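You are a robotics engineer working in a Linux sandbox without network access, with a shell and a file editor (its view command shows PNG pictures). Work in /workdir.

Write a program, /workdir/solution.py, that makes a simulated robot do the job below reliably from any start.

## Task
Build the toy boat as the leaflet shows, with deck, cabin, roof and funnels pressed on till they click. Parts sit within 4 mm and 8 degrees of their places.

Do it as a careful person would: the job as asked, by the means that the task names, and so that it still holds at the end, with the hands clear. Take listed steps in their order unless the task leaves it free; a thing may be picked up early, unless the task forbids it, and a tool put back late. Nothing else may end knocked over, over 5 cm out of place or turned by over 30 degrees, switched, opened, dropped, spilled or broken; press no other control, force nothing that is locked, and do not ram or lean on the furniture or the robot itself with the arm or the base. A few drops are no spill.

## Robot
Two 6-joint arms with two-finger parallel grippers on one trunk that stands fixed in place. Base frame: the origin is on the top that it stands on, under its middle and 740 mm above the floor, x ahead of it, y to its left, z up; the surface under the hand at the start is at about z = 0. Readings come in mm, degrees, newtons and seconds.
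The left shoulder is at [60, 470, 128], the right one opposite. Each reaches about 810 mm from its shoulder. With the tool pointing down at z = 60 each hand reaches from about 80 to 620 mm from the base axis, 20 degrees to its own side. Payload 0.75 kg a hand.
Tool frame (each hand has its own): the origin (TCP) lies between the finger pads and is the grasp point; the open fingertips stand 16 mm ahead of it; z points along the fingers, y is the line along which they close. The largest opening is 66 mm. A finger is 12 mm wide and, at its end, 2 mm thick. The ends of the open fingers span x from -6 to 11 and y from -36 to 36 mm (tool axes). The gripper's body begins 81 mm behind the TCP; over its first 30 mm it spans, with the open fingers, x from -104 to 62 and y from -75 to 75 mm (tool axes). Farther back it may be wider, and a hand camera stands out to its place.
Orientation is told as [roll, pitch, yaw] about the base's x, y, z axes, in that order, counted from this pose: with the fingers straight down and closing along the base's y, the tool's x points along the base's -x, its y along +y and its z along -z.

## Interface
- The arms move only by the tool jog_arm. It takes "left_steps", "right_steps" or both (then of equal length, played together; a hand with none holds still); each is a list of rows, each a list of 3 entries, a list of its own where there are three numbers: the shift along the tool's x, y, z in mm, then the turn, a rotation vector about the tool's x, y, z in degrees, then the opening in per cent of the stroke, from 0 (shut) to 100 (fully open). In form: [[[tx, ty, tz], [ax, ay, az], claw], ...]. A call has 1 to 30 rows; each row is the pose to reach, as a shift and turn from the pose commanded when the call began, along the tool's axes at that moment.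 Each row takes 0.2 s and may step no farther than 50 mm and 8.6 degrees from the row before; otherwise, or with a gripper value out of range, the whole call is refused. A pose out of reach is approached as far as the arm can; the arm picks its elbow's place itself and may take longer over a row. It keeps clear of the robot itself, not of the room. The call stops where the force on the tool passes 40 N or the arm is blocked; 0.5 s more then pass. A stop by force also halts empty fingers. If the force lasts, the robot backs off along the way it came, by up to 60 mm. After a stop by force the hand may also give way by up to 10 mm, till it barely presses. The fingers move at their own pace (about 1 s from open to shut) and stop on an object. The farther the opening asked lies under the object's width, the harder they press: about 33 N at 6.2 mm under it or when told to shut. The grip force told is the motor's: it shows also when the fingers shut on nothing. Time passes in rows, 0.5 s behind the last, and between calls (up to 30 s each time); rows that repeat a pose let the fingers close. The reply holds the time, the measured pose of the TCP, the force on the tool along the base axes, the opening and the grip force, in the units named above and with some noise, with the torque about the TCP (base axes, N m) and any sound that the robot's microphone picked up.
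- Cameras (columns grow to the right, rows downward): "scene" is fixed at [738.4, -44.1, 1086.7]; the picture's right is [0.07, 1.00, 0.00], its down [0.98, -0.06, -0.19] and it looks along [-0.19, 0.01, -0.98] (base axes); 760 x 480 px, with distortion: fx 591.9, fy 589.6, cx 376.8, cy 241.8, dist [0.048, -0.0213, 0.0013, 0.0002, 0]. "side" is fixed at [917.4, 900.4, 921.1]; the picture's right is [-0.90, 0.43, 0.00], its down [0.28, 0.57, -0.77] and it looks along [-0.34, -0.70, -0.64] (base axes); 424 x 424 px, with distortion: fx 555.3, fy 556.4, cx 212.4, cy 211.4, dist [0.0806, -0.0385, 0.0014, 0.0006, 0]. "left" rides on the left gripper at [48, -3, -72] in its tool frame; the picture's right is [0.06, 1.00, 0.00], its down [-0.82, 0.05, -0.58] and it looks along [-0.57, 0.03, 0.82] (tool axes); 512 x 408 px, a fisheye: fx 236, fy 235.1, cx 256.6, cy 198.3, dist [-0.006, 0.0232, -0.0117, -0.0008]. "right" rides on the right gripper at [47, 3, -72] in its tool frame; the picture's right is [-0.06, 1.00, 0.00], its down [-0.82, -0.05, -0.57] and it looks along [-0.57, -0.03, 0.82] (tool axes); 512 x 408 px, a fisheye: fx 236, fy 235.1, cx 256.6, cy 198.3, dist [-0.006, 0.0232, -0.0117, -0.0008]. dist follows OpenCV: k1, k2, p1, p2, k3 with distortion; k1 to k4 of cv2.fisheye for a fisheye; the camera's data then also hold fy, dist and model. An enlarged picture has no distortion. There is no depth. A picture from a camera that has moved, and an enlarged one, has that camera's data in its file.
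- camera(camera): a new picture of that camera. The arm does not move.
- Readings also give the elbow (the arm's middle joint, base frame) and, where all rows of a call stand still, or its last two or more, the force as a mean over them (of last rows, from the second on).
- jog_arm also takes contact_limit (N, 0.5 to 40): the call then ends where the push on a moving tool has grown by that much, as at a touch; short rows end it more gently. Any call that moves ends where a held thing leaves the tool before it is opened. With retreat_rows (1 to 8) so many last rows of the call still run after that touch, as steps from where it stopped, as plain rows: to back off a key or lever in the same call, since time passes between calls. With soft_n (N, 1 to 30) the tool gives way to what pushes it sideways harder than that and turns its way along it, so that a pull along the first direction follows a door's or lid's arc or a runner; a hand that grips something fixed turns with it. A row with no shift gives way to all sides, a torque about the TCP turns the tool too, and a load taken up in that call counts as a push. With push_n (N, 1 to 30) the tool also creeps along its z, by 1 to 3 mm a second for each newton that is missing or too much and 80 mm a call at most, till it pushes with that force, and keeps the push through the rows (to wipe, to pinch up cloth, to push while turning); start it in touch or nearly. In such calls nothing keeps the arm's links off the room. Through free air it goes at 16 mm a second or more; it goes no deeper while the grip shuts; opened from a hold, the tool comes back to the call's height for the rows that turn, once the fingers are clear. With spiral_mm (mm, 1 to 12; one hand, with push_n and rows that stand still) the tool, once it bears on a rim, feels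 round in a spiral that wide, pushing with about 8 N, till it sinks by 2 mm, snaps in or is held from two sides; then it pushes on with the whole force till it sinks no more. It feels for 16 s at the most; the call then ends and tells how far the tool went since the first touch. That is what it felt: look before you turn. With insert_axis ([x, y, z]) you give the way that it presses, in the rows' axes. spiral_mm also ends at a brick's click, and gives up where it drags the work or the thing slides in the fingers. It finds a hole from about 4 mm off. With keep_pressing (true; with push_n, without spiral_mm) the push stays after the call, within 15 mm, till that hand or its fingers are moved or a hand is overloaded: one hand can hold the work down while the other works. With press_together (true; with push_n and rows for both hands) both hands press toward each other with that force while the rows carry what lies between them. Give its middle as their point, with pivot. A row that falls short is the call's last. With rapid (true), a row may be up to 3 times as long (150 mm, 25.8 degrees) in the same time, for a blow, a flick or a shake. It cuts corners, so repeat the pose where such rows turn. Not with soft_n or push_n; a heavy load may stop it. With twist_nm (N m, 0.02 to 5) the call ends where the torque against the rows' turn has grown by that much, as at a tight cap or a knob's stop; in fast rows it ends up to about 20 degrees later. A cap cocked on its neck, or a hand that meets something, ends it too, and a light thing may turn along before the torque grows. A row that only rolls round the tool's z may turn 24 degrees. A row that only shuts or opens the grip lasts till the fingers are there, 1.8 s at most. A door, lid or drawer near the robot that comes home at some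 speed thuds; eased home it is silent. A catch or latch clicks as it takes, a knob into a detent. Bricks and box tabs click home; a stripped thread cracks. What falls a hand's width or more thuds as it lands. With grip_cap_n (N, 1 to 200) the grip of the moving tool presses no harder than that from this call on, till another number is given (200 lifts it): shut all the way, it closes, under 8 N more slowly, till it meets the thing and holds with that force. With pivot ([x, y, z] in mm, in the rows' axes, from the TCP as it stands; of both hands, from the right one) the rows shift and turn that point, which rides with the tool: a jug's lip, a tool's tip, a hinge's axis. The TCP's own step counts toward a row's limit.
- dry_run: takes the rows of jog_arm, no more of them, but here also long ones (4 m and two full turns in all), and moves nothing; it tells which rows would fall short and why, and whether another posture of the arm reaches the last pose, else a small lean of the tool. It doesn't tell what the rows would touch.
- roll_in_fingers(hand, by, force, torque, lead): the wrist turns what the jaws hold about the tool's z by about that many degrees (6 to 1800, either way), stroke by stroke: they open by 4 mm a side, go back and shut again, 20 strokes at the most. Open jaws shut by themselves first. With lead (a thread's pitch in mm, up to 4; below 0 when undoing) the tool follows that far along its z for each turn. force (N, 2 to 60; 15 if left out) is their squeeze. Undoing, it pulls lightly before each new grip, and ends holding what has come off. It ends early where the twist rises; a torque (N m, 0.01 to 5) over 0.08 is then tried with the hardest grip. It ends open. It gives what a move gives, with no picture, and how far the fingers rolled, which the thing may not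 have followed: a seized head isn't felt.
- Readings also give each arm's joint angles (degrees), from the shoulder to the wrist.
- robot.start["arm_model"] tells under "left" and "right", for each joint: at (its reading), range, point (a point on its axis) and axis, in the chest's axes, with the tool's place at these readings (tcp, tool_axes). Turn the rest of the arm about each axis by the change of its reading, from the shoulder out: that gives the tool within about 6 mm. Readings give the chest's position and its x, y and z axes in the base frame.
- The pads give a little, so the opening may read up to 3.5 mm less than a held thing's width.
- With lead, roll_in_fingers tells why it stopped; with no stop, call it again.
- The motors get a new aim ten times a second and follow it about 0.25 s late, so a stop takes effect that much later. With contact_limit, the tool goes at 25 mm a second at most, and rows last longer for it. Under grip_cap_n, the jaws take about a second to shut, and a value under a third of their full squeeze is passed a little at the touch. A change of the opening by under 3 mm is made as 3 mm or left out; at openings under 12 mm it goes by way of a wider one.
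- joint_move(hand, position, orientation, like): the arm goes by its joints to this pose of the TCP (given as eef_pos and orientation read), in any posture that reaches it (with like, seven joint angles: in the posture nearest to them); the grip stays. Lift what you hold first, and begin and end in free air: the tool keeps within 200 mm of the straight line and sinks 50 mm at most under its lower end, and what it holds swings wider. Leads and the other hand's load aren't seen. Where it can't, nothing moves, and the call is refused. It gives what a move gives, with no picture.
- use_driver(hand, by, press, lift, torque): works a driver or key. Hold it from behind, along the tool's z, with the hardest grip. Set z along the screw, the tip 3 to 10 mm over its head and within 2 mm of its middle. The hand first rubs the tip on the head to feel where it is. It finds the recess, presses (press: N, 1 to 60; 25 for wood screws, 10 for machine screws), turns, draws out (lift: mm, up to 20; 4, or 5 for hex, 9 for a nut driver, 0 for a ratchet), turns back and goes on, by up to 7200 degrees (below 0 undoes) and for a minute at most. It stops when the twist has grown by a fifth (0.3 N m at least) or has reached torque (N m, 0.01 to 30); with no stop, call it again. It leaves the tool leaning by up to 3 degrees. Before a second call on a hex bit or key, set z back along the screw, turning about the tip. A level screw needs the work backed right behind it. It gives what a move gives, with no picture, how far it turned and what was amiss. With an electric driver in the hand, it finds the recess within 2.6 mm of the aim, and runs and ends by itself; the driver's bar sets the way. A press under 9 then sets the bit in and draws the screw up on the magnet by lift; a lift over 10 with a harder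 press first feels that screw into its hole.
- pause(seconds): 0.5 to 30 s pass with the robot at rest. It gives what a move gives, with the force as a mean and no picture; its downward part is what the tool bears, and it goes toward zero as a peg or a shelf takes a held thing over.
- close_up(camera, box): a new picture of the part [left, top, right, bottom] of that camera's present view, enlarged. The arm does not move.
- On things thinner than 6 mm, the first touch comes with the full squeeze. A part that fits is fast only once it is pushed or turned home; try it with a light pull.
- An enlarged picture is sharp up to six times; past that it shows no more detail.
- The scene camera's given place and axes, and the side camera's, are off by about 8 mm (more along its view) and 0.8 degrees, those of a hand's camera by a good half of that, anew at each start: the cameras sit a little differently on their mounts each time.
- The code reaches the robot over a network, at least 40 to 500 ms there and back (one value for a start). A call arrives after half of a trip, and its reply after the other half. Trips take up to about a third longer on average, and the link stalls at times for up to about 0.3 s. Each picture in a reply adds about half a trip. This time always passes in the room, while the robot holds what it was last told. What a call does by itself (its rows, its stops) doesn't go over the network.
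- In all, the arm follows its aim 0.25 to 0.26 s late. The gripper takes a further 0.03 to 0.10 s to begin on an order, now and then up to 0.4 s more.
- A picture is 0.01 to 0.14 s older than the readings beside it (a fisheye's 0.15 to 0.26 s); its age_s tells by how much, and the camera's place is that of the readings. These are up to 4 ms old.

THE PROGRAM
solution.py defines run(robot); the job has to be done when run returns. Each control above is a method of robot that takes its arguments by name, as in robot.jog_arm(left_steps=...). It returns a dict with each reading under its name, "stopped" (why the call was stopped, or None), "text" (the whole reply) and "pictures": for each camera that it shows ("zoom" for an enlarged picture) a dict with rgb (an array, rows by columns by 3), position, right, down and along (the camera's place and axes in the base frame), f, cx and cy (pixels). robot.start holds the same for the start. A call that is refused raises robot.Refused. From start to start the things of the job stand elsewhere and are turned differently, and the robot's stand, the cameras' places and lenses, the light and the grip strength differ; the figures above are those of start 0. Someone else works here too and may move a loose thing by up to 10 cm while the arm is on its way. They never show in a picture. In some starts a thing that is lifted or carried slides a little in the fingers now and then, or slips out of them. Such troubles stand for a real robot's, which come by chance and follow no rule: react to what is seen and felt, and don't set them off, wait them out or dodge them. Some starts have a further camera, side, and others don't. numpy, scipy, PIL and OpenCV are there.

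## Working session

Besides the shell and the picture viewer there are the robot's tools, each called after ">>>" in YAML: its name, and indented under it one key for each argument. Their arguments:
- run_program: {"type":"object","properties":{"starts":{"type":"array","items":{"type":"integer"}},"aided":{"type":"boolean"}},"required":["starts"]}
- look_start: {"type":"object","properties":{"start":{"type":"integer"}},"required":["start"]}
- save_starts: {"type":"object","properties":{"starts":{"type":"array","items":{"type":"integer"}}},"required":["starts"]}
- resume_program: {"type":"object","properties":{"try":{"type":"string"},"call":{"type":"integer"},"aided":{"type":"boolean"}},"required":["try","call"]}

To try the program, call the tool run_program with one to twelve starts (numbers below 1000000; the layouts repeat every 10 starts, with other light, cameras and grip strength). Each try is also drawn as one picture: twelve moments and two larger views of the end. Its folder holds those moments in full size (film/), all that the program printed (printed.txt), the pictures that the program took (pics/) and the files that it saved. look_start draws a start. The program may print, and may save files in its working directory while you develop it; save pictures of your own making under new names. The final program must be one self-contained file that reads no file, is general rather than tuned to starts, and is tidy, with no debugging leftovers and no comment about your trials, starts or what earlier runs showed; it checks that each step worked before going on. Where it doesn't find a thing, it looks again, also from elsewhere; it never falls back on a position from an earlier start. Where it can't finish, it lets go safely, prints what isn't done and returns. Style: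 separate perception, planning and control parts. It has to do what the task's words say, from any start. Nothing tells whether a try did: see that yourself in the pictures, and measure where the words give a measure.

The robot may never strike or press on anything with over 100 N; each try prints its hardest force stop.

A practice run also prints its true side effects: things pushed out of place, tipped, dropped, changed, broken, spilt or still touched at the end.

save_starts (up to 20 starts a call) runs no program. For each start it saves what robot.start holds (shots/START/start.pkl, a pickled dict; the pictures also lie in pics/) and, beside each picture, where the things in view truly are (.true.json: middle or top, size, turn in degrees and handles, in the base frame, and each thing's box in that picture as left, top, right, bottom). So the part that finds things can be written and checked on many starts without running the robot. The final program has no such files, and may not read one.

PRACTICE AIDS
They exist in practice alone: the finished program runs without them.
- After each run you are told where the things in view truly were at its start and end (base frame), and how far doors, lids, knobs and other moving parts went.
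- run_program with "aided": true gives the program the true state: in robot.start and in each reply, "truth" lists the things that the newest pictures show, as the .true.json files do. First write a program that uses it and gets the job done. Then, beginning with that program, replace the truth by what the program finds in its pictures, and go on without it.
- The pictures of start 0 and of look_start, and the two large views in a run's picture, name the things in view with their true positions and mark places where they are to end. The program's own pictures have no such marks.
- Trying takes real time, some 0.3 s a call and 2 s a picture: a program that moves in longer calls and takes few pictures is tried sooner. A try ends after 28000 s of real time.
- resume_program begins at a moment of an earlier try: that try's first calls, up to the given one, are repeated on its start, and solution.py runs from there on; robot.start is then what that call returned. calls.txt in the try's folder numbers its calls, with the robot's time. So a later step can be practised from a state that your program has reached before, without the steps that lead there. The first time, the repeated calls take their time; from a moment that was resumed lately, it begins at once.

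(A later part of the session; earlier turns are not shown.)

```bash
cd /workdir; ls; ls src dev; wc -l src/*; cat runs/013_start3/printed.txt | cut -c1-260 | head -150
```

```text
data
dev
pics
runs
shots
solution.py
src
start0
v
dev:
__pycache__
an1.py
an2.py
an3.py
an4.py
an8.py
an9.py
armerr.py
armerr2.py
col1.py
core.py
draw.py
e1.py
e2.py
e3.py
e4.py
e5.py
e6.py
e7.py
e8.py
e9.py
exp_base.py
f1.py
fit1.py
harness.py
kin.py
leaf.py
mk.py
mont.py
plot.py
rect.py
shrink.py
t_fing.py
t_part.py
t_plan.py
tune.py
v1.py

src:
10_geometry.py
20_shape.py
30_models.tpl
40_fit.py
50_world.py
52_kit.py
55_eyes.py
60_plan.py
70_arm.py
80_build.py
params.json
   88 src/10_geometry.py
  238 src/20_shape.py
  126 src/30_models.tpl
  245 src/40_fit.py
  147 src/50_world.py
   54 src/52_kit.py
  112 src/55_eyes.py
  197 src/60_plan.py
  167 src/70_arm.py
  162 src/80_build.py
  132 src/params.json
 1668 total
   ! 1 joint_move None {} : [[1.0, 0.0, 0.0], [0.0, 1.0, 0.0], [0.0, 0.0, 1.0]]
   ! 2 jog_arm None {} : [[1.0, 0.0, 0.0], [0.0, 1.0, 0.0], [0.0, 0.0, 1.0]]
   ! 3 jog_arm None {} : [[1.0, 0.0, 0.0], [0.0, 1.0, 0.0], [0.0, 0.0, 1.0]]
   ! 4 jog_arm None {} : [[1.0, 0.0, 0.0], [0.0, 1.0, 0.0], [0.0, 0.0, 1.0]]
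   ! 6 jog_arm None {} : [[1.0, 0.0, 0.0], [0.0, 1.0, 0.0], [0.0, 0.0, 1.0]]
   ! 8 joint_move None {} : [[1.0, 0.0, 0.0], [0.0, 1.0, 0.0], [0.0, 0.0, 1.0]]
   ! 9 jog_arm None {} : [[1.0, 0.0, 0.0], [0.0, 1.0, 0.0], [0.0, 0.0, 1.0]]
   ! 10 jog_arm None {} : [[1.0, 0.0, 0.0], [0.0, 1.0, 0.0], [0.0, 0.0, 1.0]]
   ! 12 jog_arm None {} : [[1.0, 0.0, 0.0], [0.0, 1.0, 0.0], [0.0, 0.0, 1.0]]
== checkpoint up call 14 t 18.6 real 16
[-2.1  1.4 -6.2 -0.2  0.  -0. ]
[ -1.6   0.7 -10.9   0.4   0.1   0.2]
   ! 15 jog_arm None {} : [[1.0, 0.0, 0.0], [0.0, 1.0, 0.0], [0.0, 0.0, 1.0]]
   ! 16 jog_arm None {} : [[1.0, 0.0, 0.0], [0.0, 1.0, 0.0], [0.0, 0.0, 1.0]]
     see 17 right hull m0.89 c0.99 s0.73 [ 4.5 -3.   1.6] [-1.6  0.3  2.9] 0.3s
   ! 18 jog_arm None {} : [[1.0, 0.0, 0.0], [0.0, 1.0, 0.0], [0.0, 0.0, 1.0]]
     see 19 right hull m0.88 c1.00 s0.59 [-0.3 -0.   0.3] [ 0.2  0.2 -0. ] 0.3s
   ! 20 jog_arm None {} : [[1.0, 0.0, 0.0], [0.0, 1.0, 0.0], [0.0, 0.0, 1.0]]
   ! 21 jog_arm None {} : [[1.0, 0.0, 0.0], [0.0, 1.0, 0.0], [0.0, 0.0, 1.0]]
   ! 22 jog_arm None {} : [[1.0, 0.0, 0.0], [0.0, 1.0, 0.0], [0.0, 0.0, 1.0]]
     trim True 2 calls 10s [-0.2  0.3 -4.7] -> [ 0.2  0.1 -0.5] [ 0.3  0.2 -0.1] sag [-0.01, -1.39, -0.49, 0.04, 0.03, 0.0]
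   ! 23 jog_arm None {} : [[1.0, 0.0, 0.0], [0.0, 1.0, 0.0], [0.0, 0.0, 1.0]]
   ! 24 jog_arm None {} : [[1.0, 0.0, 0.0], [0.0, 1.0, 0.0], [0.0, 0.0, 1.0]]
   ! 25 jog_arm None {} : [[1.0, 0.0, 0.0], [0.0, 1.0, 0.0], [0.0, 0.0, 1.0]]
   ! 26 jog_arm None {} : [[1.0, 0.0, 0.0], [0.0, 1.0, 0.0], [0.0, 0.0, 1.0]]
     see 27 right hull m0.86 c0.87 s0.51 [-2.2  1.2 -1.6] [ 2.3 -0.1 -0.6] 0.3s
   ! 28 jog_arm None {} : [[1.0, 0.0, 0.0], [0.0, 1.0, 0.0], [0.0, 0.0, 1.0]]
   ! 29 jog_arm None {} : [[1.0, 0.0, 0.0], [0.0, 1.0, 0.0], [0.0, 0.0, 1.0]]
   ! 30 jog_arm None {} : [[1.0, 0.0, 0.0], [0.0, 1.0, 0.0], [0.0, 0.0, 1.0]]
   ! 31 jog_arm None {} : [[1.0, 0.0, 0.0], [0.0, 1.0, 0.0], [0.0, 0.0, 1.0]]
     see 32 right hull m0.89 c0.99 s0.69 [ 2.3 -1.5  0.3] [-0.2 -0.   0.2] 0.3s
   truth hull [402. -29.   0.] 124.0 est [401.5 -28.5   0. ] 124.8
== checkpoint hull call 33 t 57.1 real 45
   leg r t10 h-6>-55 m43/36 open 30/26
   ! 34 jog_arm None {} : [[1.0, 0.0, 0.0], [0.0, 1.0, 0.0], [0.0, 0.0, 1.0]]
   ! 35 jog_arm None {} : [[1.0, 0.0, 0.0], [0.0, 1.0, 0.0], [0.0, 0.0, 1.0]]
     see 36 right aft weight m0.71 c0.61 s1.00 [ 1.3  2.9 -1.5] [ 1.2 -1.1  1.1] 0.2s
   ! 37 jog_arm None {} : [[1.0, 0.0, 0.0], [0.0, 1.0, 0.0], [0.0, 0.0, 1.0]]
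     see 38 right aft weight m0.68 c0.49 s1.00 [0.2 0.1 0.3] [ 0.1  1.5 -0.2] 0.2s
   ! 39 jog_arm None {} : [[1.0, 0.0, 0.0], [0.0, 1.0, 0.0], [0.0, 0.0, 1.0]]
   ! 40 jog_arm None {} : [[1.0, 0.0, 0.0], [0.0, 1.0, 0.0], [0.0, 0.0, 1.0]]
   ! 41 jog_arm None {} : [[1.0, 0.0, 0.0], [0.0, 1.0, 0.0], [0.0, 0.0, 1.0]]
   ! 42 jog_arm None {} : [[1.0, 0.0, 0.0], [0.0, 1.0, 0.0], [0.0, 0.0, 1.0]]
   ! 43 jog_arm None {} : [[1.0, 0.0, 0.0], [0.0, 1.0, 0.0], [0.0, 0.0, 1.0]]
   ! 44 jog_arm None {} : [[1.0, 0.0, 0.0], [0.0, 1.0, 0.0], [0.0, 0.0, 1.0]]
   ! 45 jog_arm None {} : [[1.0, 0.0, 0.0], [0.0, 1.0, 0.0], [0.0, 0.0, 1.0]]
   ! 46 jog_arm None {} : [[1.0, 0.0, 0.0], [0.0, 1.0, 0.0], [0.0, 0.0, 1.0]]
     trim True 7 calls 27s [ 0.2  1.2 -3. ] -> [ 0.7  0.3 -0.9] [0.6 0.7 0.2] sag [-0.01, -1.35, -0.47, 0.1, 0.06, 0.02]
   ! 47 jog_arm None {} : [[1.0, 0.0, 0.0], [0.0, 1.0, 0.0], [0.0, 0.0, 1.0]]
   ! 48 jog_arm None {} : [[1.0, 0.0, 0.0], [0.0, 1.0, 0.0], [0.0, 0.0, 1.0]]
   ! 49 jog_arm None {} : [[1.0, 0.0, 0.0], [0.0, 1.0, 0.0], [0.0, 0.0, 1.0]]
== checkpoint aft weight held call 49 t 102.1 real 71
   ! 50 jog_arm None {} : [[1.0, 0.0, 0.0], [0.0, 1.0, 0.0], [0.0, 0.0, 1.0]]
     see 51 right aft weight m0.77 c0.22 s1.00 [-0.4 -0.1  0. ] [-1.5  0.9 -0.2] 0.2s
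     see 51 right hull m0.87 c1.00 s0.16 [-1.   2.9  0.5] [ 0.2 -0.4  0.3] 0.1s
   ! 52 jog_arm None {} : [[1.0, 0.0, 0.0], [0.0, 1.0, 0.0], [0.0, 0.0, 1.0]]
     see 53 right aft weight m0.74 c0.56 s1.00 [ 2.2 -0.3  1.9] [ 1.7 -2.2 -0.3] 0.2s
     see 53 right hull m0.82 c0.00 s0.05 [-0.2 -0.   0. ] [0.  0.1 0.1] 0.1s
   ! 54 jog_arm None {} : [[1.0, 0.0, 0.0], [0.0, 1.0, 0.0], [0.0, 0.0, 1.0]]
   ! 55 jog_arm None {} : [[1.0, 0.0, 0.0], [0.0, 1.0, 0.0], [0.0, 0.0, 1.0]]
   ! 56 jog_arm None {} : [[1.0, 0.0, 0.0], [0.0, 1.0, 0.0], [0.0, 0.0, 1.0]]
   ! 57 jog_arm None {} : [[1.0, 0.0, 0.0], [0.0, 1.0, 0.0], [0.0, 0.0, 1.0]]
   ! 58 jog_arm None {} : [[1.0, 0.0, 0.0001], [0.0, 1.0, 0.0], [-0.0001, 0.0, 1.0]]
   ! 59 jog_arm None {} : [[1.0, 0.0, 0.0], [0.0, 1.0, 0.0], [0.0, 0.0, 1.0]]
   ! 60 jog_arm None {} : [[1.0, 0.0, 0.0], [0.0, 1.0, 0.0], [0.0, 0.0, 1.0]]
   ! 61 jog_arm None {} : [[1.0, 0.0, 0.0], [0.0, 1.0, 0.0], [0.0, 0.0, 1.0]]
     trim False 8 calls 10s [-5.2  0.2 -4.5] -> [0.7 0.3 1.3] [-1.   0.8 -0. ] sag [-0.02, -1.52, -0.63, 0.08, 0.06, -0.02]
   61 hover aft weight [-0.7 -0.2  7.6] [ 1.  -0.8  0. ]
     see 62 right aft weight m0.78 c0.55 s0.99 [-2.2  0.7 -1.8] [ 0.2  1.9 -1.3] 0.2s
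     see 62 right hull m0.86 c0.00 s0.06 [-0.2  0.2 -0.1] [0.1 0.2 0.1] 0.1s
   62 seen aft weight [-1.8  1.8  5.8] [ 1.2  1.3 -1.4]
   ! 63 jog_arm None {} : [[1.0, 0.0, 0.0], [0.0, 1.0, 0.0], [0.0, 0.0, 1.0]]
   63 down aft weight [ 0.1  0.3 -1.5] [-0.2 -0.1 -0.1] F [5.6 7.1 1.8] w 15.1
   ! 64 jog_arm None {} : [[1.0, 0.0, 0.0002], [0.0, 1.0, 0.0], [-0.0002, 0.0, 1.0]]
   64 press 4 aft weight [ 0.1  0.  -1.9] [-0.6 -0.3  0. ] F [ 4.7  5.5 13.2] w 15.1
     see 65 right aft weight m0.77 c0.56 s0.79 [-0.2  0.2 -0.2] [ 0.3  0.3 -0.4] 0.2s
     see 65 right hull m0.82 c-0.02 s0.07 [ 0.7  0.5 -0.1] [-0.2  0.1 -0.1] 0.1s
   65 seen aft weight [ 0.3  0.7 -1.5] [-0.3  0.1 -0.3]
   ! 66 jog_arm None {} : [[1.0, 0.0, 0.0], [0.0, 1.0, 0.0], [0.0, 0.0, 1.0]]
   ! 67 jog_arm None {} : [[1.0, 0.0, 0.0], [0.0, 1.0, 0.0], [0.0, 0.0, 1.0]]
   ! 68 jog_arm None {} : [[1.0, 0.0, 0.0], [0.0, 1.0, 0.0], [0.0, 0.0, 1.0]]
     see 69 right aft weight m0.90 c0.88 s0.84 [-0.2  1.3 -1.6] [0.2 1.7 1.3] 0.2s
     see 69 right hull m0.80 c-0.06 s0.09 [0.2 0.5 0.4] [ 0.1 -0.4 -0.1] 0.1s
   69 after aft weight [-0.1  0.8 -1.4] [0.1 1.7 1.3]
   ! 70 jog_arm None {} : [[1.0, 0.0, 0.0], [0.0, 1.0, 0.0], [0.0, 0.0, 1.0]]
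   ! 71 jog_arm None {} : [[1.0, 0.0, 0.0], [0.0, 1.0, 0.0], [0.0, 0.0, 1.0]]
   truth hull [401. -29.   0.] 124.0 est [401.9 -28.5   0.2] 122.3
       ballast weight [-67.1   0.6  16. ] [5.0, 27.0] 1 0
== checkpoint aft weight call 72 t 137.5 real 103
   leg r t14 h-6>122 m41/35 open 30/26
   ! 73 jog_arm None {} : [[1.0, 0.0, 0.0], [0.0, 1.0, 0.0], [0.0, 0.0, 1.0]]
   ! 74 jog_arm None {} : [[1.0, 0.0, 0.0], [0.0, 1.0, 0.0], [0.0, 0.0, 1.0]]
     see 75 right fore weight m0.77 c0.60 s1.00 [ 0.4  0.7 -1.2] [ 1.1 -1.1 -1.7] 0.3s
   ! 76 jog_arm None {} : [[1.0, 0.0, 0.0], [0.0, 1.0, 0.0], [0.0, 0.0, 1.0]]
     see 77 right fore weight m0.70 c0.52 s1.00 [0.1 0.2 0.1] [ 0.1 -0.1  0.1] 0.2s
   ! 78 jog_arm None {} : [[1.0, 0.0, 0.0], [0.0, 1.0, 0.0], [0.0, 0.0, 1.0]]
   ! 79 jog_arm None {} : [[1.0, 0.0, 0.0], [0.0, 1.0, 0.0], [0.0, 0.0, 1.0]]
     trim True 1 calls 3s [-0.2  0.2 -2. ] -> [-0.3  0.1  0.2] [ 0.2 -0.   0. ] sag [-0.02, -1.37, -0.79, 0.08, 0.15, -0.0]
   ! 80 jog_arm None {} : [[1.0, 0.0, 0.0], [0.0, 1.0, 0.0], [0.0, 0.0, 1.0]]
   ! 81 jog_arm None {} : [[1.0, 0.0, 0.0], [0.0, 1.0, 0.0], [0.0, 0.0, 1.0]]
   ! 82 jog_arm None {} : [[1.0, 0.0, 0.0], [0.0, 1.0, 0.0], [0.0, 0.0, 1.0]]
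== checkpoint fore weight held call 82 t 156.8 real 116
   ! 83 jog_arm None {} : [[1.0, 0.0, 0.0], [0.0, 1.0, 0.0], [0.0, 0.0, 1.0]]
   ! 84 jog_arm None {} : [[1.0, 0.0, 0.0], [0.0, 1.0, 0.0], [0.0, 0.0, 1.0]]
     see 85 right fore weight m0.76 c0.30 s1.00 [ 1.9 -0.2  1.1] [ 0.2 -2.6  0.5] 0.2s
     see 85 right hull+ m0.88 c0.91 s0.14 [2.  1.1 0.7] [ 0.1  0.1 -0.5] 0.1s
   ! 86 jog_arm None {} : [[1.0, 0.0, 0.0], [0.0, 1.0, 0.0], [0.0, 0.0, 1.0]]
     see 87 right fore weight m0.75 c0.52 s1.00 [-1.   0.1 -0.5] [ 0.3  3.8 -0.3] 0.2s
     see 87 right hull+ m0.85 c0.00 s0.07 [ 0.4 -0.  -0. ] [-0.  -0.1 -0.1] 0.1s
   ! 88 jog_arm None {} : [[1.0, 0.0, 0.0], [0.0, 1.0, 0.0], [0.0, 0.0, 1.0]]
   ! 89 jog_arm None {} : [[1.0, 0.0, 0.0], [0.0, 1.0, 0.0], [0.0, 0.0, 1.0]]
     trim True 2 calls 3s [ 3.7 -3.5 -3.9] -> [-0.1  0.2 -1.1] [-0.1 -0.7 -0.1] sag [-0.01, -1.4, -0.76, 0.15, 0.18, 0.0]
   89 hover fore weight [ 0.1 -0.2 10.1] [0.1 0.7 0.1]
     see 90 right fore weight m0.76 c0.43 s1.00 [-0.1  0.3 -0.1] [ 1.1 -0.1 -0.9] 0.2s
     see 90 right hull+ m0.84 c-0.12 s0.07 [0.3 0.1 0.2] [-0.2 -0.1 -0.1] 0.1s
   90 seen fore weight [-2.   1.2 10.6] [ 0.9  0.6 -0.6]
   ! 91 jog_arm None {} : [[1.0, 0.0, 0.0001], [0.0, 1.0, 0.0], [-0.0001, 0.0, 1.0]]
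   91 down fore weight [-0.4  1.4  5.2] [0.4 0.1 0.1] F [-1.8 -2.1  7.2] w 15.1
   ! 92 jog_arm None {} : [[1.0, 0.0, 0.0], [0.0, 1.0, 0.0], [0.0, 0.0, 1.0]]
     see 93 right fore weight m0.75 c0.41 s1.00 [-0.1  0.  -0. ] [ 0.1  0.  -0. ] 0.2s
     see 93 right hull+ m0.86 c0.00 s0.06 [ 0.2 -0.1 -0.1] [-0.   0.1 -0.1] 0.1s
   ! 94 jog_arm None {} : [[1.0, 0.0, 0.0], [0.0, 1.0, 0.0], [0.0, 0.0, 1.0]]
   ! 95 jog_arm None {} : [[1.0, 0.0, 0.0], [0.0, 1.0, 0.0], [0.0, 0.0, 1.0]]
   ! 96 jog_arm None {} : [[1.0, 0.0, 0.0], [0.0, 1.0, 0.0], [0.0, 0.0, 1.0]]
   ! 97 jog_arm None {} : [[1.0, 0.0, 0.0], [0.0, 1.0, 0.0], [0.0, 0.0, 1.0]]
     trim True 4 calls 15s [ 2.9 -1.6  0.3] -> [ 0.2 -0.2 -1.3] [ 0.4 -0.  -0.4] sag [-0.01, -1.4, -0.76, 0.15, 0.2, 0.0]
   97 hover fore weight [-0.2  0.2 10.3] [-0.4  0.   0.4]
     see 98 right fore weight m0.78 c0.45 s1.00 [ 0.  -0.3 -0. ] [-1.1 -0.   0.9] 0.2s
     see 98 right hull+ m0.86 c0.25 s0.07 [ 0.3  0.1 -0.2] [-0.   0.2 -0.1] 0.1s
   98 seen fore weight [-2.5  1.2 10.8] [-1.5 -0.1  1.2]
   ! 99 jog_arm None {} : [[1.0, 0.0, 0.0001], [0.0, 1.0, 0.0], [-0.0001, 0.0, 1.0]]
   99 down fore weight [-1.4  2.3  5.3] [0.6 0.3 0. ] F [6.1 6.8 4.2] w 15.1
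   ! 100 jog_arm None {} : [[1.0, 0.0, 0.0], [0.0, 1.0, 0.0], [0.0, 0.0, 1.0]]
     see 101 right fore weight m0.76 c0.50 s1.00 [ 0.  -0.1  0. ] [-0.2 -0.   0.1] 0.2s
     see 101 right hull+ m0.83 c0.00 s0.07 [0.3 0.2 0.2] [ 0.2  0.1 -0.1] 0.1s
   ! 102 jog_arm None {} : [[1.0, 0.0, 0.0], [0.0, 1.0, 0.0], [0.0, 0.0, 1.0]]
   ! 103 jog_arm None {} : [[1.0, 0.0, 0.0], [0.0, 1.0, 0.0], [0.0, 0.0, 1.0]]
     trim True 2 calls 7s [ 2.8 -0.9  2.5] -> [-0.1  0.2 -0.7] [ 0.2 -0.1  0.1] sag [-0.01, -1.4, -0.76, 0.15, 0.25, 0.0]
   103 hover fore weight [ 0.1 -0.2  9.7] [-0.2  0.1 -0.1]
     see 104 right fore weight m0.78 c0.48 s1.00 [-0. -0. -0.] [-0.1  0.   0.2] 0.2s
     see 104 right hull+ m0.85 c0.00 s0.07 [ 0.  -0.3 -0. ] [-0.1 -0.3 -0.1] 0.1s
   104 seen fore weight [-2.4  0.9  9.8] [-0.5  0.1  0.1]
   ! 105 jog_arm None {} : [[1.0, 0.0, 0.0001], [0.0, 1.0, 0.0], [-0.0001, 0.0, 1.0]]
   105 down fore weight [-0.4  1.1  5. ] [ 0.5  0.1 -0.1] F [5.7 7.5 7. ] w 15.1
   ! 106 jog_arm None {} : [[1.0, 0.0, 0.0], [0.0, 1.0, 0.0], [0.0, 0.0, 1.0]]
     see 107 right fore weight m0.70 c0.42 s1.00 [-0.1 -0.  -0.1] [-2.1  0.1 -0.5] 0.2s
     see 107 right hull+ m0.84 c0.11 s0.07 [ 0.3 -0.   0.1] [-0.2  0.  -0.1] 0.1s
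   ! 108 jog_arm None {} : [[1.0, 0.0, 0.0], [0.0, 1.0, 0.0], [0.0, 0.0, 1.0]]
   ! 109 jog_arm None {} : [[1.0, 0.0, 0.0], [0.0, 1.0, 0.0], [0.0, 0.0, 1.0]]
   ! 110 jog_arm None {} : [[1.0, 0.0, 0.0], [0.0, 1.0, 0.0], [0.0, 0.0, 1.0]]
```

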